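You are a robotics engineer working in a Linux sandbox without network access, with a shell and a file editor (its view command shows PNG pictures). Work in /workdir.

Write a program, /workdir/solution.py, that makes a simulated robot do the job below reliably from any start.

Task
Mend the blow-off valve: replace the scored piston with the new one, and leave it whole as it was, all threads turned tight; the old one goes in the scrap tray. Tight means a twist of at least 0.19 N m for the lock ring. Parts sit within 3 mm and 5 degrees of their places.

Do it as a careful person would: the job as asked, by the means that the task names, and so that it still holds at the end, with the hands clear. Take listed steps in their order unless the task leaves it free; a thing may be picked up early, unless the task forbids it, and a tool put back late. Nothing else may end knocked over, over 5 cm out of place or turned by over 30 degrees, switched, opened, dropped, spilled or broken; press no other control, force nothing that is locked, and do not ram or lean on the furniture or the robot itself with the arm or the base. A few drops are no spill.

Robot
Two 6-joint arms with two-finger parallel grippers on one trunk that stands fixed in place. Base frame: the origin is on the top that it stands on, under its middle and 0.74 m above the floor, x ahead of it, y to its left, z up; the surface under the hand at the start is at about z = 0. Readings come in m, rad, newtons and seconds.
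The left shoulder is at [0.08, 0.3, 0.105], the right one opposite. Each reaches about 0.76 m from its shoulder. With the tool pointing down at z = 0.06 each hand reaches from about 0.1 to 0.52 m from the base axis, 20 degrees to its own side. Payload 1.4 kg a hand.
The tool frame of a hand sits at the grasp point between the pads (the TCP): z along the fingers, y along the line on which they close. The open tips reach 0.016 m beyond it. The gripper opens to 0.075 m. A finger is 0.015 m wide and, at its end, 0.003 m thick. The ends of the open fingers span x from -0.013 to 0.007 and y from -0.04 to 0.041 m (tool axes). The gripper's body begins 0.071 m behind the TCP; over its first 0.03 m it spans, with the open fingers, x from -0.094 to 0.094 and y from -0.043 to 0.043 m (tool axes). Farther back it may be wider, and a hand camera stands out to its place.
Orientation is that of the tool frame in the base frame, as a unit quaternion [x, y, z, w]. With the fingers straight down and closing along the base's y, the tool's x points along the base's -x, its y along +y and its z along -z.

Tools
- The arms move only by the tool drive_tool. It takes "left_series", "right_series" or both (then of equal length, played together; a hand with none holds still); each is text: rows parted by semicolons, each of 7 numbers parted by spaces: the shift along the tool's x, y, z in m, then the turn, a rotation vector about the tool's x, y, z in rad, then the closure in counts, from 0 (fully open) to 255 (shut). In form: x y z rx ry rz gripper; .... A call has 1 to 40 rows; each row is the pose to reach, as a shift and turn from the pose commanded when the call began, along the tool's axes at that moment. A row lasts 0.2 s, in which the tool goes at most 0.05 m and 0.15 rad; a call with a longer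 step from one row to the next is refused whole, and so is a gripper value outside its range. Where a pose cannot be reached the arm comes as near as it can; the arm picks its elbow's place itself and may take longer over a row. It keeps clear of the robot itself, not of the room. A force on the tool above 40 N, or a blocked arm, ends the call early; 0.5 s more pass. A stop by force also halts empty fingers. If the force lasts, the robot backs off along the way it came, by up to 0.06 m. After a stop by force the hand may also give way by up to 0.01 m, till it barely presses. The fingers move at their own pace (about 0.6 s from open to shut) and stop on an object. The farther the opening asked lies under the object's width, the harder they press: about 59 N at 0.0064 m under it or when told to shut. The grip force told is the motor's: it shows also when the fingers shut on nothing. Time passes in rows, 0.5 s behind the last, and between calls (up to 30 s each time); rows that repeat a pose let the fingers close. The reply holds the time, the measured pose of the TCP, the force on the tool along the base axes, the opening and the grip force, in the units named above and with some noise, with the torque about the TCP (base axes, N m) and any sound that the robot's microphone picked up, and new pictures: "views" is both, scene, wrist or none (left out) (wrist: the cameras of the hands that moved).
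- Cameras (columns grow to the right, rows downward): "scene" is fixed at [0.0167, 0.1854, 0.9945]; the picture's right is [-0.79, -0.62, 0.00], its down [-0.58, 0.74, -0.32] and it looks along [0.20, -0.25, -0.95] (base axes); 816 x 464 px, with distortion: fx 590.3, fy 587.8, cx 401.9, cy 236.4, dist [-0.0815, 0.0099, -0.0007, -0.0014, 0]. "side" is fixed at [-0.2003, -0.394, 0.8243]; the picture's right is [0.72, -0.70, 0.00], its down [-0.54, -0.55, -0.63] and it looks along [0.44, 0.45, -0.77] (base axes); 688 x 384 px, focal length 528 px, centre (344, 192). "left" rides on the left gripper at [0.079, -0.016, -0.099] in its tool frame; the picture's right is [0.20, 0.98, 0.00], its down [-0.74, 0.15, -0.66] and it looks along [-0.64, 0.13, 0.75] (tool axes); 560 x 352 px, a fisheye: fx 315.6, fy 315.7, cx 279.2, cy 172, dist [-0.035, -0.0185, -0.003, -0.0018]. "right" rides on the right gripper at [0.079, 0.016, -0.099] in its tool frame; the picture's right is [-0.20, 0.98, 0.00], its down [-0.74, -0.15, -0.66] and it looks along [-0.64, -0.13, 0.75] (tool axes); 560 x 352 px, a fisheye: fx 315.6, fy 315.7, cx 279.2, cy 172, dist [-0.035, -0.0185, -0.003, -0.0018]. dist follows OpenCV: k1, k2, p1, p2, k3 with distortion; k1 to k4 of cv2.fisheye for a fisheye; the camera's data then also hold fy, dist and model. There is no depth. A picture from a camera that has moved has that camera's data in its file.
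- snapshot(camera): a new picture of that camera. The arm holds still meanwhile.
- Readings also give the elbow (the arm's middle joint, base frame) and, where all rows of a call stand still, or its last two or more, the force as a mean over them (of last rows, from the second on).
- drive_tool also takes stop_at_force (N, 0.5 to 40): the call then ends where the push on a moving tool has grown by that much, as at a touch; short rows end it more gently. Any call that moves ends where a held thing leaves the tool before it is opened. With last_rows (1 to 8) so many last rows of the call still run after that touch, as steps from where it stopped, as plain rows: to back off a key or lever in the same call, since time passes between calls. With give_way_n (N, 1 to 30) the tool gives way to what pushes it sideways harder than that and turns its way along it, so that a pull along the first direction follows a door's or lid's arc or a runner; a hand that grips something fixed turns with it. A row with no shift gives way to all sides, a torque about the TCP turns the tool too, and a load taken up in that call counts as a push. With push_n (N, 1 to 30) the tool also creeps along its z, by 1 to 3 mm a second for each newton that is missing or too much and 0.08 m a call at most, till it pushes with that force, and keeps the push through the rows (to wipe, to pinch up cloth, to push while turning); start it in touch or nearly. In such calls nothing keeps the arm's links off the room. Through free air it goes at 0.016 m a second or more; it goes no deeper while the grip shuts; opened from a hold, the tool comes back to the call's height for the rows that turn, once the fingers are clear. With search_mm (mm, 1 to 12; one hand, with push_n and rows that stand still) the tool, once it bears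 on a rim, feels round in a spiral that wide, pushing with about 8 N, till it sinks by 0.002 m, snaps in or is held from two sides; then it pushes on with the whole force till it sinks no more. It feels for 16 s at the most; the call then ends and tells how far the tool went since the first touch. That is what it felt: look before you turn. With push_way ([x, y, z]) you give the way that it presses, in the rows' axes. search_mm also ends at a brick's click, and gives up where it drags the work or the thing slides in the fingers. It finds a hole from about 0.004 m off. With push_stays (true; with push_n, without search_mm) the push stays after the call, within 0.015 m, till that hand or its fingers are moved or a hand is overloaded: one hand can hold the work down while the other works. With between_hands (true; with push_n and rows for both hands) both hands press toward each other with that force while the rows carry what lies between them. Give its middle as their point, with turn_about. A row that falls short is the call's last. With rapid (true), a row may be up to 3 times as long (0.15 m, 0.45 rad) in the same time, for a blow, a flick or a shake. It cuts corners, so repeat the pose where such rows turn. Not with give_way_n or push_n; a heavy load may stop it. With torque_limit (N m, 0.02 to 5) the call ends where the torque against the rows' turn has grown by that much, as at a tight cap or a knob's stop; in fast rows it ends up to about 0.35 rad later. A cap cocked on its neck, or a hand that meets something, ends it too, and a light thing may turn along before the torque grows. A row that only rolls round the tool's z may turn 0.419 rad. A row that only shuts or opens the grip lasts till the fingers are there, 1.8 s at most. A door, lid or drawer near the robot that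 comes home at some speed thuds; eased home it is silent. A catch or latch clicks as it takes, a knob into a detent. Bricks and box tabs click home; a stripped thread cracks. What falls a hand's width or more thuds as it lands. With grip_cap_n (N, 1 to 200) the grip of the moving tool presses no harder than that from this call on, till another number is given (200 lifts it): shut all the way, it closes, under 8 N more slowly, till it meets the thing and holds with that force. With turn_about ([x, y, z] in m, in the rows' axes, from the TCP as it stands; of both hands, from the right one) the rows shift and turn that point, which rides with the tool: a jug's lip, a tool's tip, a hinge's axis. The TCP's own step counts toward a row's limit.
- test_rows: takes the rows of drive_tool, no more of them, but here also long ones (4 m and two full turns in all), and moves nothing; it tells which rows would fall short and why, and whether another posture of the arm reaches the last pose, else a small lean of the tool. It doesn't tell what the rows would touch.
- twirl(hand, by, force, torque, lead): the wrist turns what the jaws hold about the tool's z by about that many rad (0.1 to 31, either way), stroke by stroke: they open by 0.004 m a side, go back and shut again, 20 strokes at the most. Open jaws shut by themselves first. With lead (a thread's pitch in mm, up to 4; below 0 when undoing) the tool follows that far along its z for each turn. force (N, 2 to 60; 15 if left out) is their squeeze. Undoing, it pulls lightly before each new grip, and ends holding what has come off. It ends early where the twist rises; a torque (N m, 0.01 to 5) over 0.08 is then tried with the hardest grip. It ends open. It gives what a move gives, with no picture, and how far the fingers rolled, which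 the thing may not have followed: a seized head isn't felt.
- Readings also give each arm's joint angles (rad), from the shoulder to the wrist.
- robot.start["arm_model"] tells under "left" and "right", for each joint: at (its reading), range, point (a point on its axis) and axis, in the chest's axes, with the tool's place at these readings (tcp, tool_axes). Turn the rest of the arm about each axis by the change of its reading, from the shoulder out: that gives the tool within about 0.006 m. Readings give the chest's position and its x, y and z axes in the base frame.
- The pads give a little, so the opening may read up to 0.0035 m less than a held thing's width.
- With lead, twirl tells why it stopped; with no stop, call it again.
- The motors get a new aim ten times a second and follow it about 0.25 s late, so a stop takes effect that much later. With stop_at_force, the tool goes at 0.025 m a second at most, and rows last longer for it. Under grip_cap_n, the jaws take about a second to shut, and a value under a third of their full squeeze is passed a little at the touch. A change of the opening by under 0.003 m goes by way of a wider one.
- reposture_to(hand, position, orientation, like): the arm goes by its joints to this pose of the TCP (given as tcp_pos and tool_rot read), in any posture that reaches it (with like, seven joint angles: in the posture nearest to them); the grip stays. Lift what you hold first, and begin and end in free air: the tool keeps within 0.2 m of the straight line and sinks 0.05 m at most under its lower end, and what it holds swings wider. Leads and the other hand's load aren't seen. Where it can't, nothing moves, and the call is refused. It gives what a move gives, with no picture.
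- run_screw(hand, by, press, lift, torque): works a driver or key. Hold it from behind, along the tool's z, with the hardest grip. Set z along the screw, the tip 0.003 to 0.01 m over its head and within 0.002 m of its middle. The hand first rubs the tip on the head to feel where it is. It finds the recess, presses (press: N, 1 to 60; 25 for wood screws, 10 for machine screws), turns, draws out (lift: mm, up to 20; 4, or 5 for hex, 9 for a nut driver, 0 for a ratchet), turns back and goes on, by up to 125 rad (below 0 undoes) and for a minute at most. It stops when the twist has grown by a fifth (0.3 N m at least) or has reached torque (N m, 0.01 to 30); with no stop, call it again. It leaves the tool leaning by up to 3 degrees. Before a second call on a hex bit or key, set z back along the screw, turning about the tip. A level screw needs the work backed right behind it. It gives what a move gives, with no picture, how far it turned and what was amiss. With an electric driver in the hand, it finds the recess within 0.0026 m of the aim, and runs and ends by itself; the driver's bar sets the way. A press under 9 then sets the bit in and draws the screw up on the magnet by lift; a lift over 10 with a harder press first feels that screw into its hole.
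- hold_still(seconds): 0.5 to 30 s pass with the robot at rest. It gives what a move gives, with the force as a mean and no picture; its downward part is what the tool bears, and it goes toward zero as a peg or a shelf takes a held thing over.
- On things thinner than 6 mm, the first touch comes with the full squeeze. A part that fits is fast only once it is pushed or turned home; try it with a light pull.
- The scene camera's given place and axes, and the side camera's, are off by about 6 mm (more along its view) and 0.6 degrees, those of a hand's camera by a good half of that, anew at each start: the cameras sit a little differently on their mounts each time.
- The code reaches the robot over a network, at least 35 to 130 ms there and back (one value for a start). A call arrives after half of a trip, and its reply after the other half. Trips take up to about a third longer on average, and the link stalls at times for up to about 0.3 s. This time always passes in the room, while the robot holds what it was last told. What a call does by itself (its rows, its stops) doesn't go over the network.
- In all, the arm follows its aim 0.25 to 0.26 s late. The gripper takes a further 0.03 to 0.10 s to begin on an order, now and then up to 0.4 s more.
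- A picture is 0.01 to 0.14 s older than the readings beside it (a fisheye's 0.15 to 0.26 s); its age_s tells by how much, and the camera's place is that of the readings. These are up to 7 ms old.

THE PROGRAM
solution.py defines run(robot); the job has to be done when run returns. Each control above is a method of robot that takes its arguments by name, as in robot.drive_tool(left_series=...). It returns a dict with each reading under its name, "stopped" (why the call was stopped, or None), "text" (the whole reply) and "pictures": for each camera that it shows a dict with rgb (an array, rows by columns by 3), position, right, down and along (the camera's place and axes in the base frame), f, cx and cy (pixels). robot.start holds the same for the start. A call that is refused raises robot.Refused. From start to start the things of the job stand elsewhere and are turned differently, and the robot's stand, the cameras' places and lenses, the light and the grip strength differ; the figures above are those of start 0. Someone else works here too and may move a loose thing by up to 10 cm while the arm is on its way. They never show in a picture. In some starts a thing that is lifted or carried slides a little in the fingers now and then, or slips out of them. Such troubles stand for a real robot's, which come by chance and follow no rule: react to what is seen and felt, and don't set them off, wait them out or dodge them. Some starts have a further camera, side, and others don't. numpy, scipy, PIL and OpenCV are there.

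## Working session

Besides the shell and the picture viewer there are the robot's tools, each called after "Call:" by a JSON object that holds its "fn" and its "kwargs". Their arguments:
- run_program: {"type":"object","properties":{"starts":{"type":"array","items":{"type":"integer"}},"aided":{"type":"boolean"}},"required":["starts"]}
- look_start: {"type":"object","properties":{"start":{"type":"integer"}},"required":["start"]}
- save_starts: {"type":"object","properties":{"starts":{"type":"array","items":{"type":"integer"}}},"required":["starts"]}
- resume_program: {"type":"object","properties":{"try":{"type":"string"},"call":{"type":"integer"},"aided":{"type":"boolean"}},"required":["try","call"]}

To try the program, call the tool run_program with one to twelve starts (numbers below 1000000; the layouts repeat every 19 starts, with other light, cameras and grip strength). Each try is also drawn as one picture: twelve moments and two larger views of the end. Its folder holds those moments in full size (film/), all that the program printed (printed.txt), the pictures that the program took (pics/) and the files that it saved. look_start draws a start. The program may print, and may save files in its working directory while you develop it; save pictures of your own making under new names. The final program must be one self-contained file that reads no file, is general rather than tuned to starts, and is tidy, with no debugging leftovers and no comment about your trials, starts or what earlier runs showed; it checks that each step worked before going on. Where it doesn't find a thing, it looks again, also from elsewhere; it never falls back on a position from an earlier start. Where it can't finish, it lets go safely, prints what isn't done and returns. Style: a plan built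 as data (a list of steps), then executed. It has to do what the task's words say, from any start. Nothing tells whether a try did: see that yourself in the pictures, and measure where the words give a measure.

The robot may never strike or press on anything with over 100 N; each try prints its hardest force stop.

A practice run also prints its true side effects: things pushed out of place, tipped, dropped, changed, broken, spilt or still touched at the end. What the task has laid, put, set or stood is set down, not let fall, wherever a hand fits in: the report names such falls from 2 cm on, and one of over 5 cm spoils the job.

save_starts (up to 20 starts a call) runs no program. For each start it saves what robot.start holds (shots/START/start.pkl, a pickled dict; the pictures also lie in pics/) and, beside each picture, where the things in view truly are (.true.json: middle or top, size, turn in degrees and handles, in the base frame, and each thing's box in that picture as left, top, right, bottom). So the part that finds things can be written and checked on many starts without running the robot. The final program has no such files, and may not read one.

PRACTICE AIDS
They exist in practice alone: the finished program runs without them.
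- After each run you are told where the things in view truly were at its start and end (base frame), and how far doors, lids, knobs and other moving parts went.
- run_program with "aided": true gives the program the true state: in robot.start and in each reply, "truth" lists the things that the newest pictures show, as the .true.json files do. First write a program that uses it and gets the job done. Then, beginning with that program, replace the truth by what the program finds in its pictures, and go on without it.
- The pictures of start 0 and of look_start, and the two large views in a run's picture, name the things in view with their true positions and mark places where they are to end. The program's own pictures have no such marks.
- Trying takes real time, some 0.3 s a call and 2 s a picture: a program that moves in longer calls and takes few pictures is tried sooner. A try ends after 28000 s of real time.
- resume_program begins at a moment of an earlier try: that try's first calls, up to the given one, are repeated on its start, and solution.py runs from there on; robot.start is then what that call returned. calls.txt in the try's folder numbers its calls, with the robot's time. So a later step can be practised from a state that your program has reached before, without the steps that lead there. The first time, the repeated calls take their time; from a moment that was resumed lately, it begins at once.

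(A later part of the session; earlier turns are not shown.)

```bash
cd /workdir && ls && wc -l src/*.py && cat src/f_job.py
```

```text
D.pkl
a1.py
a2.py
a3.py
a4.py
a5.py
a6.py
a7.py
a8.py
a9.py
bundle.py
errm.py
ev.py
exp.py
exp10.py
exp11.py
exp12.py
finger.pkl
finger2.pkl
fingerfit.py
fingerfit2.py
geo.py
jl.py
kin.py
lg.py
lib0.py
mc.py
mk.sh
mont.py
ov.py
pics
q1.py
q2.py
q3.pkl
q3.py
q4.py
q5.py
q6.py
q7.py
q8.py
q9.py
runs
shots
solution.py
src
src_v1
src_v2
src_v3
src_v4
src_v5
start0
sub.py
t1.py
t2.py
t3.py
t4.py
t5.py
t6.py
t7.py
t8.py
t9.py
t_scene.py
tl.py
und.py
v
valvefit.py
vb.py
views.pkl
views2.pkl
vis.py
  184 src/a_geom.py
  179 src/b_shapes.py
   70 src/c_parts.py
  154 src/c_spot.py
  271 src/d_hand.py
   93 src/dev.py
   90 src/e_room.py
  611 src/f_job.py
 1652 total
# ---------------------------------------------------------------- the job

CRUISE = 0.155
SWING = 1.4                 # half a stroke on the lock ring
SQUEEZE = 35
INSET = 0.0015              # a part is gripped this far toward the broad side of the fingers
RISING, TIGHT, AT_STOP = 0.22, 0.3, 0.55        # twist as read, with the joints' friction in it (N m)
LEANS = (0, -0.15, 0.3, 0.55)
BACK, FORTH = -0.72, 0.78   # the hand's utmost leans close to the table
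FAIR = 0.3

Stance = namedtuple("Stance", "score yaw lean")


def gripping(part, T, yaw, lean=0.0):
    """The hand's pose for gripping a part that rests at T: upright, on its side or upside down."""
    height, inset = [(part.grip, INSET), (max(0.02, part.girth / 2 + 0.006), 0.015 * np.sin(lean)),
                     (0.02, 0.0085 * np.sin(lean))][quarters(T)]
    return downward(part.foot(T) + height * UP - inset * heading(yaw), yaw, lean)


def overlooking(point, yaw, lean):
    """The hand's pose for a first look at a part that is to be gripped so."""
    return downward(point - (0.015 + 0.06 * max(lean, 0)) * heading(yaw) + 0.11 * UP, yaw)


def opening(width):
    return min(OPEN, width + 0.022)


def grips(hand, T, leans=(0,)):
    """The yaws and leans at which a hand may grip a part that rests at T."""
    yaws = top_way(T) + np.array([0, np.pi]) if quarters(T) == 1 else hand.bearing(T[:3, 3]) + np.linspace(-1.8, 1.8, 13)
    return [(yaw, lean) for lean in leans for yaw in yaws]


def righting_grips(hand, T):
    """The grips from which a fallen part can be given a quarter turn toward upright."""
    return [(top_way(T), BACK), (top_way(T) + np.pi, FORTH)] if quarters(T) == 1 else grips(hand, T, (BACK, FORTH))


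class Job:
    def __init__(self, robot):
        self.link = Link(robot)
        self.hands = [Hand(self.link, name) for name in ("left", "right")]
        self.bench = Bench([hand.base for hand in self.hands])
        self.hand = self.main = self.held = self.hold = self.gripped = None
        self.trained = set()

    # ---- getting about

    def travel(self, target, but=()):
        """Up to the cruising height, round the arm's base by the clearest arc, and down to the target."""
        hand = self.hand
        height = max(CRUISE, self.bench.top + 0.012 + self.overhang)

        def polar(T):
            bearing = hand.bearing(T[:3, 3])
            return np.array([hand.radius(T), bearing, wrap(yaw_of(T) - bearing)])

        def arc(limit):
            a, b = polar(hand.T), polar(target)
            corners = [a, np.r_[np.clip(a[0], 0.17, limit), a[1:]], np.r_[np.clip(b[0], 0.17, limit), b[1:]], b]
            steps = [p + (q - p) * t for p, q in zip(corners, corners[1:])
                     for t in np.linspace(0, 1, 1 + int(np.ceil(abs((q - p) / [0.03, 0.1, 0.14]).max())))[1:]]
            return [downward(hand.base + r * heading(bearing) + height * UP, bearing + roll) for r, bearing, roll in [a, *steps]]

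        path = max((arc(limit) for limit in (1, 0.32, 0.28, 0.24, 0.2)),
                   key=lambda path: min(self.bench.clearance(hand.hull(path, hand.width), but), 0.02))
        hand.settle(*path, target, within=0.004)

    def rise(self, z):
        self.hand.follow([at_height(self.hand.T, z)], step=0.012)

    def park(self):
        hand = self.hand
        if hand is not None:
            self.travel(downward(hand.base + 0.24 * heading(1.2 * hand.side) + CRUISE * UP, 1.2 * hand.side))
            self.hand = None

    def switch(self, hand):
        if hand is not self.hand:
            self.park()
            self.hand = hand

    def use(self, hand):
        self.switch(hand)
        if hand.name not in self.trained:
            self.train()

    def stance(self, hand, point, width, choices, poses, but, lift=0.03):
        """The best choice of yaw and lean for work over a point; `poses` gives the hand's lowest poses
        for a choice. Its score is 1 at most; below 0 it cannot be done."""
        bearing, best = hand.bearing(point), Stance(-99.0, 0.0, 0.0)
        least = min(abs(lean) for _, lean in choices)
        for cost, yaw, lean in sorted((0.1 * abs(wrap(yaw - bearing)) + 0.4 * np.sqrt(abs(lean) - least), yaw, lean)
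                                      for yaw, lean in choices):
            if best.score < 1 - cost:
                low = poses(yaw, lean)
                way = [*low, *(shifted(T, lift * UP) for T in low), overlooking(point, yaw, lean)]
                room = self.bench.clearance(hand.hull(way, opening(width)), but)
                slack = min(hand.slack(hand.joints_for(T)).min() for T in low)
                score = min(1, room / 0.02, slack / 0.1) - cost
                if score > best.score:
                    best = max(best, Stance(score if score < 0 or all(map(hand.reaches, low)) else -1.0, yaw, lean))
        return best

    def stance_at(self, hand, part, T, choices=None, but=(), lift=0.03):
        """The best way for a hand to grip a part that rests at T."""
        return self.stance(hand, part.foot(T), part.span(T), choices or grips(hand, T),
                           lambda yaw, lean: [gripping(part, T, yaw, lean)], [part, *but], lift)

    def stance_at_valve(self, hand, part):
        return self.stance_at(hand, part, self.bench.on_valve(part), but=["valve"], lift=part.gates[0] - part.home)

    def stance_down(self, point, but=()):
        """The best way to set the held part down. If it is to lie, it must lie well for being stood up."""
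        hand, part, tilt = self.hand, self.held, self.tilt

        def poses(yaw, _):
            T = part.resting(point, yaw, tilt)
            return [T @ inv(self.hold)] + [gripping(part, T, yaw, BACK if tilt > 0 else FORTH)] * (quarters(T) == 1)

        return self.stance(hand, point, hand.width, grips(hand, pose(point), [self.lean - tilt]), poses, but)

    def best_hand(self, part, point, but=()):
        """The hand that does best both at the valve and at a point, and how well."""
        scores = [min(self.stance_at_valve(hand, part).score, self.stance_at(hand, part, pose(point), but=but).score) for hand in self.hands]
        return max(zip(self.hands, scores), key=lambda pair: pair[1] + 0.2 * (pair[0] is self.hand))

    def free_spot(self, hands):
        """The place nearest the valve where the held part can be set down and these hands can get at it."""
        bench, part = self.bench, self.held
        grid = np.array([[x, y, 0] for x in np.arange(0.08, 0.45, 0.015) for y in np.arange(-0.55, 0.55, 0.015)])
        room = np.min([block.distance(grid) for block in bench.obstacles()], 0) - part.radius
        cost = norm(grid - bench.axis, axis=1) + 6 * np.maximum(0.065 - room, 0)
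        for hand in hands:
            cost += 4 * np.maximum(abs(norm(grid - hand.base, axis=1) - 0.265) - 0.075, 0)
        order = [i for i in np.argsort(cost) if room[i] > 0.02][:40]
        for least in 0.85, 0.5, 0.1:
            for i in order:
                if all(self.stance_at(h, part, pose(grid[i])).score > least for h in hands) and self.stance_down(grid[i]).score > least - 0.15:
                    return grid[i]
        raise Trouble(f"there is no room for the {part.name}")

    # ---- seeing

    def views(self):
        """Pictures of the bench: from the fixed cameras, then from the hands all round their reach."""
        self.park()
        for camera in "scene", "side", "scene":
            if camera in self.link.state["pictures"]:
                yield self.link.picture(camera)
        for hand in self.hands:
            self.switch(hand)
            for bearing, roll in (0.6, 0), (0, 0), (-0.6, 0), (-1.2, 0), (-1.0, -0.9), (-0.2, -1.5), (-0.8, 1.5):
                self.travel(downward(hand.base + 0.2 * heading(bearing * hand.side) + CRUISE * UP, (bearing + roll) * hand.side))
                yield hand.look()

    def search(self, name, find):
        for view in self.views():
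            found = find(view)
            if found is not None:
                return found
        raise Trouble(f"the {name} is nowhere to be seen")

    def locate(self, part):
        """Finds a part that is not in the fingers: in its place on the valve, or on the table."""
        bench = self.bench
        bench.loose.pop(part, None)
        bench.strayed.setdefault(part, [])
        if part in bench.stack or self.hand is not None and norm(self.hand.T[:2, 3] - bench.axis[:2]) < 0.06:
            self.use(self.main)
            self.travel(downward(bench.axis + CRUISE * UP, self.stance_at_valve(self.hand, part).yaw), ["valve"])
            view = self.look()
            bench.stack = [other for other in bench.stack if other is not part]
            if self.lift_of(part, view) is not None:
                bench.stack.append(part)
                return
        bench.loose[part] = self.search(part.name, lambda view: find_part(view, part, lambda p: bench.may_rest(part, p), bench.bodies()))

    def train(self):
        """Learns where a hand truly is by looking at the valve from several sides."""
        hand, point = self.hand, self.bench.axis
        bearing, mounted, fixes = hand.bearing(point), False, 0
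        hand.jaws(OPEN)
        for back, roll, z in (0.08, 0, 0.155), (0.075, 0.9, 0.14), (0.075, -0.9, 0.14), (0.05, 0, 0.155):
            target = downward(point - back * heading(bearing + roll) + z * UP, bearing + roll)
            if fixes and self.bench.clearance(hand.hull([target], OPEN)) < 0.015:
                continue
            self.travel(target)
            mounted = mounted or hand.find_mount()
            fixes += self.look(wide=not fixes, must=False) is not None
        if not fixes:
            raise Mishap(f"the {hand.name} hand's camera does not find the valve")
        self.trained.add(hand.name)

    def look(self, wide=False, must=True):
        """A hand's picture at the valve; it corrects the hand's pose and that of what it holds."""
        hand, bench = self.hand, self.bench
        for wide in wide, True:
            view = hand.look()
            others = bench.bodies()
            if self.held:
                self.check_hold(view)
                others.append((self.held.shape, hand.T @ self.hold))
            if wide:
                T, support, _ = fit_shape(view, WHOLE if RING in bench.stack else BODY, bench.valve, [0.02] * 3 + [0.1] * 3,
                                          others, reach=70, turns=(-0.07, 0, 0.07), zooms=(0.92, 1, 1.08))
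            else:
                T, support, _ = fit_shape(view, BODY, bench.valve, [0.003] * 3 + [0.01] * 3, others, reach=10)
            if support > 0.5:
                hand.fix(bench.valve @ inv(T) @ hand.T)
                return view.placed(hand.T @ hand.mount)
        if must:
            raise Mishap("the valve is not where it should be")
        return None

    def check_hold(self, view):
        """The first picture of a grip tells how far ahead the part sits, later ones whether it has slid."""
        view = view.placed(self.hand.mount)
        others = [(shape, inv(self.hand.T) @ T) for shape, T in [(BODY, self.bench.valve), *self.bench.bodies()]]
        if self.gripped is None:
            T, support, _ = fit_shape(view, self.held.shape, self.hold, [0.003, 0.001, 0.001, 0.01, 0.02, 1e-3], others)
            self.gripped = self.hold = T if support > 0.65 else self.hold
            return
        T, support = find_hold(view, self.held, self.gripped, others)
        if support > 0.5 and norm(gap(T, self.gripped)[:3]) > 0.004:
            self.gripped = self.hold = T
        elif support > 0.65:
            self.hold = T

    @property
    def lean(self):
        """How far the fingers lean against what they hold."""
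        return np.arctan2(-self.hold[0, 2], -self.hold[2, 2])

    @property
    def tilt(self):
        """The tilt at which the held part is set down: as nearly upright as the hand can lean."""
        left = np.sign(self.lean) * ((abs(self.lean) + 0.5) // (np.pi / 2)) * np.pi / 2
        return self.lean - np.clip(self.lean - left, BACK, FORTH)

    @property
    def overhang(self):
        """How far the held part reaches below the upright hand's grasp point."""
        return self.hold[2, 3] + self.held.depth(self.lean) if self.held else 0.0

    @property
    def slid(self):
        return self.hold[2, 3] - self.held.grip > 0.005 or abs(self.lean) > 5 * DEG

    def lift_of(self, part, view):
        """How far above its place on the valve a part is seen to sit; None if it does not sit there."""
        bench = self.bench
        others = [(BODY, bench.valve), *bench.bodies(but=part)]
        T, support, _ = max((fit_shape(view, part.shape, bench.on_valve(part, lift), [0.001, 0.001, 0.003, 0.03, 0.03, 1e-3], others)
                             for lift in (0, 0.004)), key=lambda fit: fit[1])
        miss = gap(T, bench.on_valve(part))
        if support > 0.5 and norm(miss[:2]) < 0.003 and tilt_of(T) < 4 * DEG and -0.004 < miss[2] < part.rest + 0.003:
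            return miss[2]
        return None

    def check_tray(self, view):
        part = self.held or OLD_PISTON
        T = self.hand.T @ self.hold if self.held else self.bench.loose[part]
        tray, support, _ = fit_shape(view, TRAY, self.bench.tray, [0.01, 0.01, 0.003, 0.01, 0.01, 0.05], [(part.shape, T)], reach=30)
        if support < 0.55 or norm(tray[:2, 3] - part.foot(T)[:2]) > 0.025:
            self.bench.tray = None
            raise Mishap("the scrap tray is not where it should be")

    def line_up(self, target, within):
        """Brings the hand to a pose at the valve, by sight. `target` gives the pose after each look."""
        for _ in range(3):
            self.hand.settle(target(), within=1.5 * within, step=0.012)
            self.look()
            miss = gap(target(), self.hand.T)
            if norm(miss[:2]) < within and abs(miss[2]) < 2 * within:
                break

    # ---- gripping and letting go

    def grip(self, part, T):
        """Shuts the fingers on a part that rests at T."""
        hand = self.hand
        hand.jaws(0, grip_cap_n=SQUEEZE)
        if not -0.004 < hand.width - part.span(T) < 0.002:
            raise Mishap(f"the fingers did not close on the {part.name}")
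        self.held, self.hold, self.gripped = part, inv(hand.T) @ T, None
        self.hold = pose(self.hold[:3, 3] * [1, 0, 1], turn([0, self.lean, 0]) @ UPRIGHT)

    def release(self):
        self.held = None
        self.hand.jaws(opening(self.hand.width))

    def placing(self, point, yaw, tilt=0.0):
        """The hand's pose that puts the held part on a point."""
        return self.held.resting(point, yaw, tilt) @ inv(self.hold)

    def touch_down(self, target):
        """Lowers the hand to the target, or as far as it takes for what it holds to bear on something.
        The soft arm presses by a few newtons only. Returns how far above the target the hand has stopped."""
        hand, floor = self.hand, target[2, 3] - 0.005
        for _ in range(14):
            z = hand.T[2, 3]
            goal = max(z - 0.011, min(floor, z - 0.005))
            hand.follow([at_height(target, goal)], step=0.004, jiggle=True)
            if hand.T[2, 3] > goal + 0.003 and z - hand.T[2, 3] < (0.001 if hand.T[2, 3] > target[2, 3] + 0.002 else 1):
                break
        return hand.T[2, 3] - target[2, 3]

    def ease(self, target):
        """Takes the push off, so that the hand stays where it is when it lets go."""
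        self.hand.follow([at_height(target, self.hand.T[2, 3] - 0.002)])

    # ---- at the table

    def pick_up(self, part, hand, choices):
        """Tells whether it did: it leaves a part that turns out to rest otherwise than was thought."""
        self.use(hand)
        bench = self.bench
        planned = T = bench.loose[part]
        stance = self.stance_at(hand, part, T, choices)
        self.travel(overlooking(part.foot(T), stance.yaw, stance.lean))
        hand.jaws(opening(part.span(T)))
        for look in range(6):
            T = bench.spot(hand.look(), part, T, close=look > 0)
            if T[:3, 2] @ planned[:3, 2] < 0.96:
                return False
            target = gripping(part, T, stance.yaw + wrap(top_way(T) - top_way(planned)) * (quarters(T) == 1), stance.lean)
            miss, hover = gap(target, hand.T), part.top(T) + 0.025
            if norm(miss[:3]) < 0.002:
                break
            if norm(miss[:2]) > 0.005:
                self.rise(max(hand.T[2, 3], hover))
                target = at_height(target, hover)
            hand.settle(target, step=0.012)
        self.grip(part, part.settled(T))
        del bench.loose[part]
        self.check_hold(hand.look())
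        self.rise(hand.T[2, 3] + 0.025)
        return True

    def set_down(self, point, in_tray=False):
        hand, part, bench = self.hand, self.held, self.bench
        but = ["tray"] * in_tray
        _, yaw, lean = self.stance_down(point, but)

        def above(z):
            return self.placing(point + z * UP, yaw, self.tilt)

        self.travel(above(0.04), but)
        view = hand.look()
        self.check_hold(view)
        if in_tray:
            self.check_tray(view)
        hand.follow([above(0.006)], step=0.008)
        if self.touch_down(above(0)) > 0.008:
            self.check_hold(hand.look())
            if self.touch_down(above(0)) > 0.008:
                raise Mishap(f"something is in the way of the {part.name}")
        self.ease(above(0))
        T = bench.loose[part] = part.settled(hand.T @ self.hold)
        self.release()
        hand.follow([at_height(hand.T, part.top(T) + 0.03), overlooking(point, yaw, lean)], step=0.012)
        view = hand.look()
        bench.spot(view, part, T)
        if in_tray:
            self.check_tray(view)

    # ---- at the valve

    def take_off(self, part, hand):
        self.use(hand)
        bench = self.bench
        yaw = hand.bearing(bench.axis) - SWING if part is RING else self.stance_at_valve(hand, part).yaw
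        self.travel(gripping(part, pose(bench.axis + (part.gates[0] + 0.005) * UP), yaw), ["valve"])
        hand.jaws(opening(part.width))
        view = self.look()
        if part is RING:
            self.unscrew(part, self.ring_lift(view))
        else:
            self.line_up(lambda: gripping(part, bench.on_valve(part), yaw), 0.0012)
            self.grip(part, bench.on_valve(part))
        bench.stack.remove(part)
        self.look()
        yaw = yaw_of(hand.T)
        hand.follow([self.placing(bench.axis + (part.gates[0] + 0.008) * UP, yaw)], step=0.005)
        self.look()
        if self.slid:
            self.lower_in(part, yaw)
            raise Mishap(f"the {part.name} slid in the fingers")

    def lower_in(self, part, yaw):
        """Lowers the held part into its place, feeling round for it if need be, and lets go."""
        hand, bench = self.hand, self.bench
        for z in part.gates:
            if z < (hand.T @ self.hold)[2, 3] + 0.004:
                self.line_up(lambda: self.placing(bench.axis + z * UP, yaw), 0.0008)
        for radius in 0, 0.002, 0.004:
            seated = self.placing(bench.axis + (part.home + part.rest) * UP, yaw)
            if radius:
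                hand.follow([shifted(at_height(seated, hand.T[2, 3] - 0.005), radius * heading(a)) for a in np.arange(17) * np.pi / 8])
            self.touch_down(seated)
            self.look()
            if (hand.T @ self.hold)[2, 3] < part.home + part.rest + 0.0022:
                break
        else:
            raise Mishap(f"the {part.name} does not go into its place")
        self.ease(seated)
        self.release()
        bench.stack.append(part)
        self.rise(part.home + part.height + 0.03)
        if self.lift_of(part, self.look()) is None:
            raise Mishap(f"the {part.name} does not sit in its place")

    def ring_lift(self, view):
        return np.clip(self.lift_of(RING, view) or 0, 0, RING.rest)

    def on_ring(self, roll, lift):
        return gripping(RING, self.bench.on_valve(RING, lift), self.hand.bearing(self.bench.axis) + roll)

    def regrip_ring(self, roll, lift):
        """Swings the open hand round to a roll and grips the ring."""
        now = wrap(yaw_of(self.hand.T) - self.hand.bearing(self.bench.axis))
        if abs(now - roll) > 0.5:
            self.hand.follow([self.on_ring(r, lift + 0.002) for r in np.linspace(now, roll, 22)])
        self.line_up(lambda: self.on_ring(roll, lift), 0.0012)
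        self.grip(RING, self.bench.on_valve(RING, lift))

    def unscrew(self, ring, lift):
        """Turns the ring stroke by stroke, till it comes along with a light pull."""
        hand, gain = self.hand, PITCH * SWING / np.pi
        for _ in range(16):
            self.regrip_ring(-SWING, lift)
            hand.follow([self.on_ring(SWING * (2 * t - 1), lift + gain * t) for t in np.linspace(0, 1, 22)[1:]])
            lift = min(lift + gain, ring.rest)
            low = hand.T[2, 3]
            hand.follow([self.on_ring(SWING, lift + 0.016)], step=0.004)
            if hand.T[2, 3] - low > 0.005:
                return
            hand.follow([self.on_ring(SWING, lift)], step=0.008)
            self.release()
        raise Trouble("the lock ring does not come off")

    def tighten(self, ring, lift):
        """Turns the ring down in short steps, and shorter ones once the twist rises, till it is at its stop."""
        hand, twists = self.hand, [0.0]
        for _ in range(16):
            self.regrip_ring(SWING, lift)
            roll, floor = SWING, hand.T[2, 3] - ring.home - ring.grip - 0.003
            while roll > 0.01 - SWING:
                steps = np.array([0.07] if max(twists[-2:]) > RISING else [0.14, 0.28])
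                hand.follow([self.on_ring(r, floor) for r in roll - steps])
                roll -= steps[-1]
                twists.append(hand.reading("ft_torque")[2])
                if twists[-1] > AT_STOP and twists[-2] > RISING or min(twists[-8:]) > TIGHT:
                    self.release()
                    return
            lift = max(0, lift - PITCH * SWING / np.pi)
            self.release()
        raise Mishap("the lock ring does not come tight")

    # ---- the steps of the plan

    def survey(self, new_part):
        """Takes both arms out of the way and finds the valve, the tray, the leaflet and the new part."""
        bench = self.bench
        for hand in self.hands:
            self.hand, T = hand, hand.T
            hand.follow([shifted(T, (0.22 - hand.radius(T)) * heading(hand.bearing(T[:3, 3])) + 0.02 * UP)])
            self.park()
        for view in self.views():
            for name, find in ("valve", find_valve), ("tray", find_tray), ("leaflet", find_leaflet):
                if getattr(bench, name) is None:
                    setattr(bench, name, find(view))
            if bench.valve is not None and bench.tray is not None and (bench.leaflet is not None or view.fisheye):
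                break
        else:
            raise Trouble("the valve or the scrap tray is nowhere to be seen")
        self.main = min(self.hands, key=lambda hand: norm(hand.base - bench.axis))
        self.locate(new_part)

    def lay_aside(self, part):
        if part in self.bench.stack:
            self.take_off(part, self.main)
            self.set_down(self.free_spot([self.main]))

    def scrap(self, part):
        if self.bench.in_tray(part):
            return
        point = self.bench.tray[:3, 3] + TRAY_FLOOR * UP
        hand, score = self.best_hand(part, point, ["tray"])
        if part in self.bench.stack and score > FAIR:
            self.take_off(part, hand)
        else:
            self.lay_aside(part)
            self.fetch(part, max(self.hands, key=lambda hand: self.stance_at(hand, part, pose(point), but=["tray"]).score))
        self.set_down(point, in_tray=True)

    def fetch(self, part, hand):
        """Picks a part up with this hand, fingers upright. If it has fallen over or stands badly
        for that, it is first turned or moved, by whichever hand gets at it best."""

        def best(options):
            return max(((self.stance_at(h, part, T, choices).score, h, choices) for h, choices in options), key=lambda option: option[0])

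        for patience in range(8, 0, -1):
            T = self.bench.loose[part]
            score, mover, choices = best([(h, righting_grips(h, T)) for h in self.hands] if quarters(T) else [(hand, grips(hand, T))])
            if score < FAIR and patience > 3:
                other = best([(h, grips(h, T, LEANS)) for h in self.hands])
                if other[0] > score + 0.1:
                    score, mover, choices = other
            if self.pick_up(part, mover, choices):
                if mover is hand and abs(self.lean) < 0.1:
                    return
                self.set_down(self.free_spot({mover, hand}))
        raise Mishap(f"the {part.name} will not stand where it can be picked up")

    def put_on(self, part):
        bench = self.bench
        if part not in bench.stack:
            hand, score = self.best_hand(part, part.foot(bench.loose[part]))
            self.fetch(part, hand if score > FAIR else self.main)
            yaw = self.stance_at_valve(self.hand, part).yaw
            self.travel(self.placing(bench.axis + (part.gates[0] + 0.012) * UP, yaw), ["valve"])
            self.look()
            if self.slid:
                raise Mishap(f"the {part.name} slid in the fingers")
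            self.lower_in(part, yaw)

    def screw_on(self, ring):
        self.put_on(ring)
        self.use(self.main)
        self.travel(self.on_ring(SWING, 0.075), ["valve"])
        self.hand.jaws(OPEN)
        self.tighten(ring, self.ring_lift(self.look()))
        self.rise(CRUISE)
        lift = self.lift_of(ring, self.look())
        if lift is None or lift > 0.002:
            self.lay_aside(ring)
            raise Mishap("the lock ring was not home")

    def withdraw(self, _):
        self.park()

    # ---- after a mishap

    def free_hand(self):
        """Stands what the hand carries on a free spot, or else just opens it. Tells if it stood something."""
        hand = self.hand
        if self.held and self.held not in self.bench.stack and not hand.empty:
            self.rise(max(hand.T[2, 3], self.bench.top + 0.012 + self.overhang))
            self.set_down(self.free_spot([hand]))
            return True
        if hand is not None and hand.closure == 255:
            self.held = None
            hand.jaws(max(hand.width + 0.015, 0.035))
        return False

    def recover(self, part):
        if self.main is not None:
            if not self.free_hand():
                self.locate(part)
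            if self.bench.tray is None:
                self.bench.tray = self.search("scrap tray", find_tray)


PLAN = [
    ("survey", NEW_PISTON),
    ("lay_aside", RING),
    ("lay_aside", DOME),
    ("lay_aside", SEAT),
    ("lay_aside", SPRING),
    ("scrap", OLD_PISTON),
    ("put_on", NEW_PISTON),
    ("put_on", SPRING),
    ("put_on", SEAT),
    ("put_on", DOME),
    ("screw_on", RING),
    ("withdraw", RING),
]
ATTEMPTS = 6


def carry_out(job, action, part):
    for attempt in range(ATTEMPTS):
        try:
            if attempt:
                job.recover(part)
            return getattr(job, action)(part)
        except Mishap as mishap:
            print(f"{action} ({part.name}): {mishap}")
    raise Trouble(f"{ATTEMPTS} attempts failed")


def run(robot):
    job = Job(robot)
    for index, step in enumerate(PLAN):
        try:
            carry_out(job, *step)
        except Trouble as trouble:
            print(f"Giving up: {trouble}. Not done:", ", ".join(f"{action} ({part.name})" for action, part in PLAN[index:]))
            for tidy in job.free_hand, job.free_hand, job.park:
                try:
                    tidy()
                except Trouble as trouble:
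                    print(f"While letting go: {trouble}")
            return
    print("The valve is whole again with the new piston; the scored one is in the scrap tray.")
```

```bash
cd /workdir && cat src/a_geom.py src/b_shapes.py src/c_parts.py
```

```text
import copy
from collections import namedtuple
from functools import cached_property

import cv2
import numpy as np
from scipy.spatial.transform import Rotation

MM = 0.001
DEG = np.pi / 180
UP = np.array([0.0, 0.0, 1.0])
UPRIGHT = np.diag([-1.0, 1.0, -1.0])
inv = np.linalg.inv
norm = np.linalg.norm


class Trouble(Exception):
    """A step did not work and cannot be made to."""


class Mishap(Trouble):
    """A step did not work, but may after a fresh look."""


# ---------------------------------------------------------------- poses (4 x 4 matrices)

def pose(p=(0, 0, 0), R=np.eye(3)):
    T = np.eye(4)
    T[:3, :3], T[:3, 3] = R, p
    return T


def turn(vector):
    return cv2.Rodrigues(np.asarray(vector, float))[0]


def carry(T, points):
    return np.asarray(points) @ T[:3, :3].T + T[:3, 3]


def nudge(T, step):
    """T shifted by step[:3] and turned about its own origin by step[3:]."""
    return pose(T[:3, 3] + step[:3], turn(step[3:]) @ T[:3, :3])


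def gap(A, B):
    """The nudge that takes B to A."""
    return np.r_[A[:3, 3] - B[:3, 3], Rotation.from_matrix(A[:3, :3] @ B[:3, :3].T).as_rotvec()]


def shifted(T, shift):
    return pose(T[:3, 3] + shift, T[:3, :3])


def at_height(T, z):
    return pose([T[0, 3], T[1, 3], z], T[:3, :3])


def heading(yaw):
    return np.array([np.cos(yaw), np.sin(yaw), 0.0])


def downward(p, yaw, lean=0.0):
    """Fingers down at p, the hand camera looking along yaw; lean swings the tips that way."""
    return pose(p, turn(yaw * UP) @ turn([0, -lean, 0]) @ UPRIGHT)


def yaw_of(T):
    return np.arctan2(-T[0, 1], T[1, 1])


def tilt_of(T):
    return np.arccos(np.clip(T[2, 2], -1, 1))


def quarters(T):
    """0 for a thing that stands, 1 if it lies on its side, 2 if it is upside down."""
    return int(round(tilt_of(T) / (np.pi / 2)))


def top_way(T):
    """Where the top of a lying thing points."""
    return np.arctan2(T[1, 2], T[0, 2])


def wrap(angle):
    return (angle + np.pi) % (2 * np.pi) - np.pi


# ---------------------------------------------------------------- pictures

class View:
    """A picture with its camera; `hidden` marks the pixels that the fingers cover."""

    RIM = 200

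    def __init__(self, data):
        axes = np.array([data["right"], data["down"], data["along"]], float).T
        self.T = pose(data["position"], Rotation.from_matrix(axes).as_matrix())
        self.focal = np.array([data["f"], data.get("fy", data["f"])], float)
        self.centre = np.array([data["cx"], data["cy"]], float)
        self.fisheye = data.get("model") == "fisheye"
        self.k = np.array(data.get("dist", [0] * 5), float)
        self.rgb = np.asarray(data["rgb"])
        self.image = cv2.GaussianBlur(self.rgb.astype(np.float32), (0, 0), 0.7)
        self.size = np.array(self.rgb.shape[1::-1])
        self.hidden = np.zeros(self.rgb.shape[:2], bool)

    @property
    def eye(self):
        return self.T[:3, 3]

    @cached_property
    def edge_maps(self):
        """For each of twelve directions, how clear an edge across it is at each pixel; with a blank rim."""
        image = cv2.GaussianBlur(self.rgb.astype(np.float32), (0, 0), 1.3)
        level = 8 * (image.mean(2, keepdims=True) + 25)
        gx, gy = cv2.Sobel(image, -1, 1, 0) / level, cv2.Sobel(image, -1, 0, 1) / level
        xx, xy, yy = (gx * gx).sum(2), (gx * gy).sum(2), (gy * gy).sum(2)
        maps, blank = [], 0.15
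        for a in np.arange(12) * np.pi / 12:
            c, s = np.cos(a), np.sin(a)
            square = np.clip(xx * c * c + 2 * xy * c * s + yy * s * s, 0, xx + yy)
            match = np.clip((np.sqrt(square) - 1.5 * np.sqrt(xx + yy - square)) / 0.1, 0, 1)
            match[self.hidden] = blank
            maps.append(np.pad(match, self.RIM, constant_values=blank))
        return maps

    def placed(self, T):
        view = copy.copy(self)
        view.T = T
        return view

    def _bend(self, t):
        k, s = self.k, t * t
        return 1 + s * (k[0] + s * (k[1] + s * (k[2] + s * k[3])))

    def _warp(self, m):
        k, x, y = self.k, m[..., 0], m[..., 1]
        s = np.minimum(x * x + y * y, 1.5)
        g = s * (k[0] + s * (k[1] + s * k[4]))
        return np.stack([x * g + 2 * k[2] * x * y + k[3] * (s + 2 * x * x),
                         y * g + 2 * k[3] * x * y + k[2] * (s + 2 * y * y)], -1)

    def project(self, points):
        q = (np.asarray(points, float) - self.eye) @ self.T[:3, :3]
        if self.fisheye:
            r = np.hypot(q[..., 0], q[..., 1]) + 1e-12
            t = np.minimum(np.arctan2(r, q[..., 2]), 1.4)
            m = q[..., :2] * (t * self._bend(t) / r)[..., None]
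        else:
            m = q[..., :2] / q[..., 2:]
            m = m + self._warp(m)
        return m * self.focal + self.centre

    def rays(self, pixels):
        m = (np.asarray(pixels, float) - self.centre) / self.focal
        if self.fisheye:
            t = d = norm(m, axis=-1, keepdims=True) + 1e-12
            for _ in range(12):
                t = np.minimum(d / self._bend(t), 1.4)
            q = np.concatenate([m * np.sin(t) / d, np.cos(t)], -1)
        else:
            n = m
            for _ in range(8):
                n = m - self._warp(n)
            q = np.concatenate([n, np.ones_like(n[..., :1])], -1)
        return q / norm(q, axis=-1, keepdims=True) @ self.T[:3, :3].T

    def on_level(self, pixels, z):
        rays = self.rays(pixels)
        return self.eye + rays * (z - self.eye[2]) / rays[..., 2:]

    def shows(self, points, margin=5):
        uv = np.round(self.project(points)).astype(int)
        inside = ((uv >= margin) & (uv < self.size - margin)).all(-1)
        uv = np.clip(uv, 0, self.size - 1)
        return inside & ~self.hidden[uv[..., 1], uv[..., 0]]

    def sample(self, image, pixels):
        q = np.asarray(pixels, np.float32)
        return cv2.remap(image, q[..., 0], q[..., 1], cv2.INTER_CUBIC, borderMode=cv2.BORDER_REPLICATE)


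# ---------------------------------------------------------------- solids, by their visible edges

class Slab:
    """A flat box round the z axis (mm)."""

    def __init__(self, half_x, half_y, low, high, count, levels):
        self.half = np.array([half_x, half_y]) * MM
        self.low, self.high = low * MM, high * MM
        self.count, self.levels = count, np.array(levels) * MM

    def holds(self, P):
        return ((abs(P[..., :2]) < self.half - 0.3 * MM).all(-1)
                & (P[..., 2] < self.high - 0.3 * MM) & (P[..., 2] > self.low - MM))

    def edges(self, eye):
        corners = np.array([[1, 1], [-1, 1], [-1, -1], [1, -1]]) * self.half
        for z in self.levels:
            for a, b in zip(corners, np.roll(corners, -1, 0)):
                yield line(np.r_[a, z], np.r_[b, z], self.count, 0.04)


class Turned:
    """A solid of revolution (mm). Outline rows, bottom up: radius, height, edge points on that
    circle. `bore` is the radius of a hole through it, `marks` are further visible circles."""

    def __init__(self, outline, bore=0.0, marks=(), at=(0, 0), flank=8):
        self.outline = np.array(outline, float) * [MM, MM, 1]
        self.circles = np.array([*outline, *marks], float) * [MM, MM, 1]
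        self.bore, self.at, self.flank = bore * MM, np.r_[at, 0] * MM, flank

    def holds(self, P):
        P = P - self.at
        r, play = np.hypot(P[..., 0], P[..., 1]), 0.2 * MM
        heights = self.outline[:, 1] + 1e-7 * np.arange(len(self.outline))
        wall = np.minimum(*(np.interp(P[..., 2] + d, heights, self.outline[:, 0], 0, 0) for d in (play, -play)))
        return (r < wall - play) & (r >= self.bore + play * (self.bore > 0))

    def edges(self, eye):
        eye = eye - self.at
        facing, away = np.arctan2(eye[1], eye[0]), max(np.hypot(eye[0], eye[1]), 1e-6)
        for r, z, count in self.circles:
            if count:
                a = facing + np.arange(count) * 2 * np.pi / count
                yield (np.c_[r * np.cos(a), r * np.sin(a), 0 * a + z] + self.at,
                       np.c_[-np.sin(a), np.cos(a), 0 * a])
        for (r0, z0, _), (r1, z1, _) in zip(self.outline, self.outline[1:]):
            if self.flank and z1 - z0 > 4.5 * MM:
                side = np.arccos(np.clip((r0 + (r1 - r0) * (eye[2] - z0) / (z1 - z0)) / away, -1, 1))
                for u in heading(facing + side), heading(facing - side):
                    yield line(self.at + r0 * u + z0 * UP, self.at + r1 * u + z1 * UP, self.flank, 0.12)


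class Horn:
    """The valve's outlet, on either side of it: it only hides other edges."""

    def holds(self, P):
        return (abs(abs(P[..., 0]) - 38 * MM) < 15 * MM) & (np.hypot(P[..., 1], P[..., 2] - 32 * MM) < 17 * MM)

    def edges(self, eye):
        return []


def line(a, b, count, inset):
    t = np.linspace(inset, 1 - inset, count)[:, None]
    return a + (b - a) * t, np.tile((b - a) / norm(b - a), (count, 1))


SIGHT_STEPS = np.r_[np.arange(0.8, 16, 0.8), np.arange(16, 150, 3)] * MM


def all_edges(view, shape, T):
    found = [edge for solid in shape for edge in solid.edges(carry(inv(T), view.eye))]
    return carry(T, np.vstack([e[0] for e in found])), np.vstack([e[1] for e in found]) @ T[:3, :3].T


def in_sight(view, points, bodies):
    toward = view.eye - points
    toward /= norm(toward, axis=1, keepdims=True)
    lines = points[:, None] + toward[:, None] * SIGHT_STEPS[:, None]
    free = np.ones(len(points), bool)
    for shape, T in bodies:
        local = carry(inv(T), lines)
        for solid in shape:
            free &= ~solid.holds(local).any(1)
    return free


def visible_edges(view, shape, T, others=()):
    P, D = all_edges(view, shape, T)
    keep = view.shows(P) & in_sight(view, P, [(shape, T), *others])
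    return P[keep], D[keep]


# ---------------------------------------------------------------- fitting edges to a picture

def edge_normals(view, P, D):
    uv = view.project(P)
    along = view.project(P + 1e-4 * D) - uv
    along /= norm(along, axis=1, keepdims=True) + 1e-12
    return uv, np.c_[-along[:, 1], along[:, 0]]


def edge_candidates(view, uv, normals, reach):
    """Offsets along each normal, and how clear an edge lies there (0 to 1)."""
    s = np.arange(-reach - 1, reach + 1.01, 0.5)
    across = uv[:, None] + normals[:, None] * s[:, None]
    along = np.c_[normals[:, 1], -normals[:, 0]][:, None]
    profile = sum(view.sample(view.image, across + k * along) for k in (-1, 0, 1)) / 3
    slope = norm(profile[:, 2:] - profile[:, :-2], axis=2)
    a, b, c = slope[:, :-2], slope[:, 1:-1], slope[:, 2:]
    peak = (b > a) & (b >= c)
    offsets = s[2:-2] + 0.25 * peak * (a - c) / np.minimum(a - 2 * b + c, -1e-6)
    contrast = b / (profile[:, 2:-2].mean(2) + 25)
    return offsets, peak * np.clip((contrast - 0.04) / 0.16, 0, 1)


def nearest_edges(offsets, clarity, expected, blur):
    weights = clarity * np.exp(-0.5 * ((offsets - expected[:, None]) / blur) ** 2)
    total = weights.sum(1)
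    return (weights * offsets).sum(1) / (total + 1e-9), total / (total + 0.15)


def edge_jacobian(view, P, uv, normals, origin):
    g = np.stack([((view.project(P + 1e-5 * e) - uv) * normals).sum(1) / 1e-5 for e in np.eye(3)], 1)
    return np.c_[g, np.cross(P - origin, g)]


def fit_edges(view, edges_at, start, expected, spread, blurs=(4, 2.5, 1.5, 0.9, 0.7)):
    """Refines the pose `start` of a thing that is expected at `expected`, give or take `spread`.
    Returns the pose, the share of its edges that the picture bears out, and the information."""
    T, prior = start, np.diag(np.asarray(spread, float) ** -2)
    for blur in blurs:
        P, D = edges_at(T)
        if len(P) < 12:
            return T, 0.0, np.zeros((6, 6))
        uv, normals = edge_normals(view, P, D)
        offsets, clarity = edge_candidates(view, uv, normals, np.ceil(2.5 * blur))
        J = edge_jacobian(view, P, uv, normals, T[:3, 3])
        step, pull = np.zeros(6), prior @ gap(expected, T)
        for _ in range(4):
            target, support = nearest_edges(offsets, clarity, J @ step, blur)
            weighted = J.T * support / (1.5 * blur) ** 2
            step = np.linalg.solve(weighted @ J + prior, weighted @ target + pull)
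        T = nudge(T, step)
    return T, support.mean(), weighted @ J


def search_edges(view, P, D, reach, turns=(0,), zooms=(1,)):
    """The rigid motion that slides edges over the picture to where they match it best."""
    middle = P.mean(0)
    ray = middle - view.eye
    best = (-1.0,)
    for angle in turns:
        R = turn(angle * ray / norm(ray))
        for zoom in zooms:
            M = pose(view.eye + ray / zoom - R @ middle, R)
            uv, normals = edge_normals(view, carry(M, P), D @ R.T)
            kinds = np.round(np.arctan2(normals[:, 1], normals[:, 0]) * 12 / np.pi).astype(int) % 12
            uv = np.clip(np.round(uv).astype(int) + view.RIM - reach, 0, view.size + 2 * (view.RIM - reach) - 1)
            votes = sum(view.edge_maps[k][v:v + 2 * reach + 1:2, u:u + 2 * reach + 1:2] for (u, v), k in zip(uv, kinds))
            row, column = np.unravel_index(votes.argmax(), votes.shape)
            if votes[row, column] > best[0]:
                best = votes[row, column], M, 2 * np.array([column, row]) - reach
    _, M, slide = best
    uv = view.project(middle)
    R = turn(np.cross(view.rays(uv), view.rays(uv + slide)))
    return pose(view.eye - R @ view.eye, R) @ M


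def fit_shape(view, shape, expected, spread, others=(), reach=0, turns=(0,), zooms=(1,), start=None, **options):
    start = expected if start is None else start
    if reach:
        P, D = all_edges(view, shape, start)
        keep = in_sight(view, P, [(shape, start), *others])
        if keep.sum() >= 12:
            start = search_edges(view, P[keep], D[keep], reach, turns, zooms) @ start
    return fit_edges(view, lambda T: visible_edges(view, shape, T, others), start, expected, spread, **options)


# ---------------------------------------------------------------- the valve and its parts (mm)

BODY = [Slab(49.6, 64.6, 1, 9.6, 36, (9.6, 1)), Slab(24.3, 40.4, 9.6, 15.7, 18, (15.7,)), Horn(),
        *(Turned([(3.75, 9.6, 0), (3.75, 11.9, 8)], at=(41 * a, 56 * b), flank=0) for a in (1, -1) for b in (1, -1)),
        Turned([(22.3, 15.7, 30), (22.3, 49.4, 0)]),
        Turned([(22.5, 49.4, 30), (22.8, 61.5, 40)], bore=19.2, marks=[(19.2, 61.5, 40)])]
WHOLE = BODY + [Turned([(28.5, 52.5, 40), (28.5, 71.2, 40)]),
                Turned([(18.5, 71, 0), (18.5, 104.6, 36), (15, 108, 30), (3, 108, 0), (3, 119, 0)])]
TRAY = [Slab(65, 50, 29.9, 30, 30, (30,))]
TRAY_FLOOR = 0.004
PITCH = 0.0015


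class Part:
    """A loose part, its origin in the middle of its underside. It is gripped `grip` above that,
    where it is `width` wide. On the valve it sits at height `home`, and on its way there it is
    lined up at each of the heights `gates`, the first of which is clear of the valve. Unscrewed,
    it rests `rest` above its home. After a fall it may rest at one of the `tilts` (degrees), and is
    then gripped `waist` along its axis, where it is `girth` wide. In a picture, at least the share
    `fill` of it has its tint."""

    def __init__(self, name, tint, shape, width, grip, home, gates, waist, tilts=(90,), girth=None, rest=0.0, fill=0.6):
        self.name, self.tint, self.shape, self.fill = name, tint, shape, fill
        self.width, self.grip, self.home, self.gates = width * MM, grip * MM, home * MM, np.array(gates) * MM
        self.waist, self.tilts, self.girth = waist * MM, np.array([0, *tilts]) * DEG, (girth or width) * MM
        self.rest = rest * MM
        self.outline = np.vstack([solid.outline[:, :2] for solid in shape])
        self.radius, self.height = self.outline.max(0)

    def depth(self, tilt):
        """How far it reaches below its origin."""
        return max(0, (self.outline @ [abs(np.sin(tilt)), -np.cos(tilt)]).max())

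    def resting(self, point, yaw=0.0, tilt=0.0):
        """Its pose with its waist over a point of the table and its top tipped toward yaw."""
        return pose(point + self.depth(tilt) * UP - self.waist * np.sin(tilt) * heading(yaw), turn(yaw * UP) @ turn([0, tilt, 0]))

    def foot(self, T):
        """The point of the table under its waist."""
        return np.r_[carry(T, self.waist * UP)[:2], T[2, 3] - self.depth(tilt_of(T))]

    def settled(self, T):
        """The resting pose that is nearest to T."""
        return self.resting(self.foot(T), top_way(T), self.tilts[abs(self.tilts - tilt_of(T)).argmin()])

    def top(self, T):
        return T[2, 3] + self.depth(np.pi - tilt_of(T))

    def span(self, T):
        return self.girth if quarters(T) else self.width


PISTON = [Turned([(15.8, 0.5, 40), (15.8, 24.8, 0), (15.3, 25.9, 40), (7, 26, 0), (7, 28.5, 0), (5.8, 28.6, 0),
                  (5.8, 52.5, 0), (4.4, 54.3, 16)], flank=10)]
RING = Part("lock ring", "dark",
            [Turned([(28.7, 0.5, 48), (28.7, 18.8, 48)], bore=23, marks=[(23, 0.5, 36)]),
             Turned([(28.7, 15, 0), (28.7, 18.8, 0)], bore=19.2, marks=[(19.2, 18.8, 36)])],
            57, 19, 52, (124, 97), 9.5, (90, 180), rest=5, fill=0.5)
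DOME = Part("dome", "grey",
            [Turned([(18.5, 0, 0), (18.5, 6, 0), (22.7, 6, 0), (22.7, 9.2, 40), (18.4, 9.2, 30), (18.5, 48.7, 36),
                     (15, 52, 30), (3, 52, 0), (3, 63, 0)])],
            36.5, 33, 56, (105, 66), 31, (96,), fill=0.2)
SEAT = Part("spring seat", "red", [Turned([(8, 0, 24), (8, 3, 0), (13.7, 3.1, 40), (13.7, 14.5, 40)])],
            27.3, 19.5, 85, (92,), 8.8, (90, 180))
SPRING = Part("spring", "yellow", [Turned([(12.2, 1, 40), (12.2, 32, 40)], bore=8.7, marks=[(8.7, 32, 30)], flank=12)],
              24.4, 28, 56, (89, 63), 16, fill=0.45)
OLD_PISTON = Part("scored piston", "dark", PISTON, 11.3, 51, 30, (67, 60), 15, girth=31.6)
NEW_PISTON = Part("new piston", "yellow", PISTON, 11.3, 51, 30, (67, 60), 15, girth=31.6)
```

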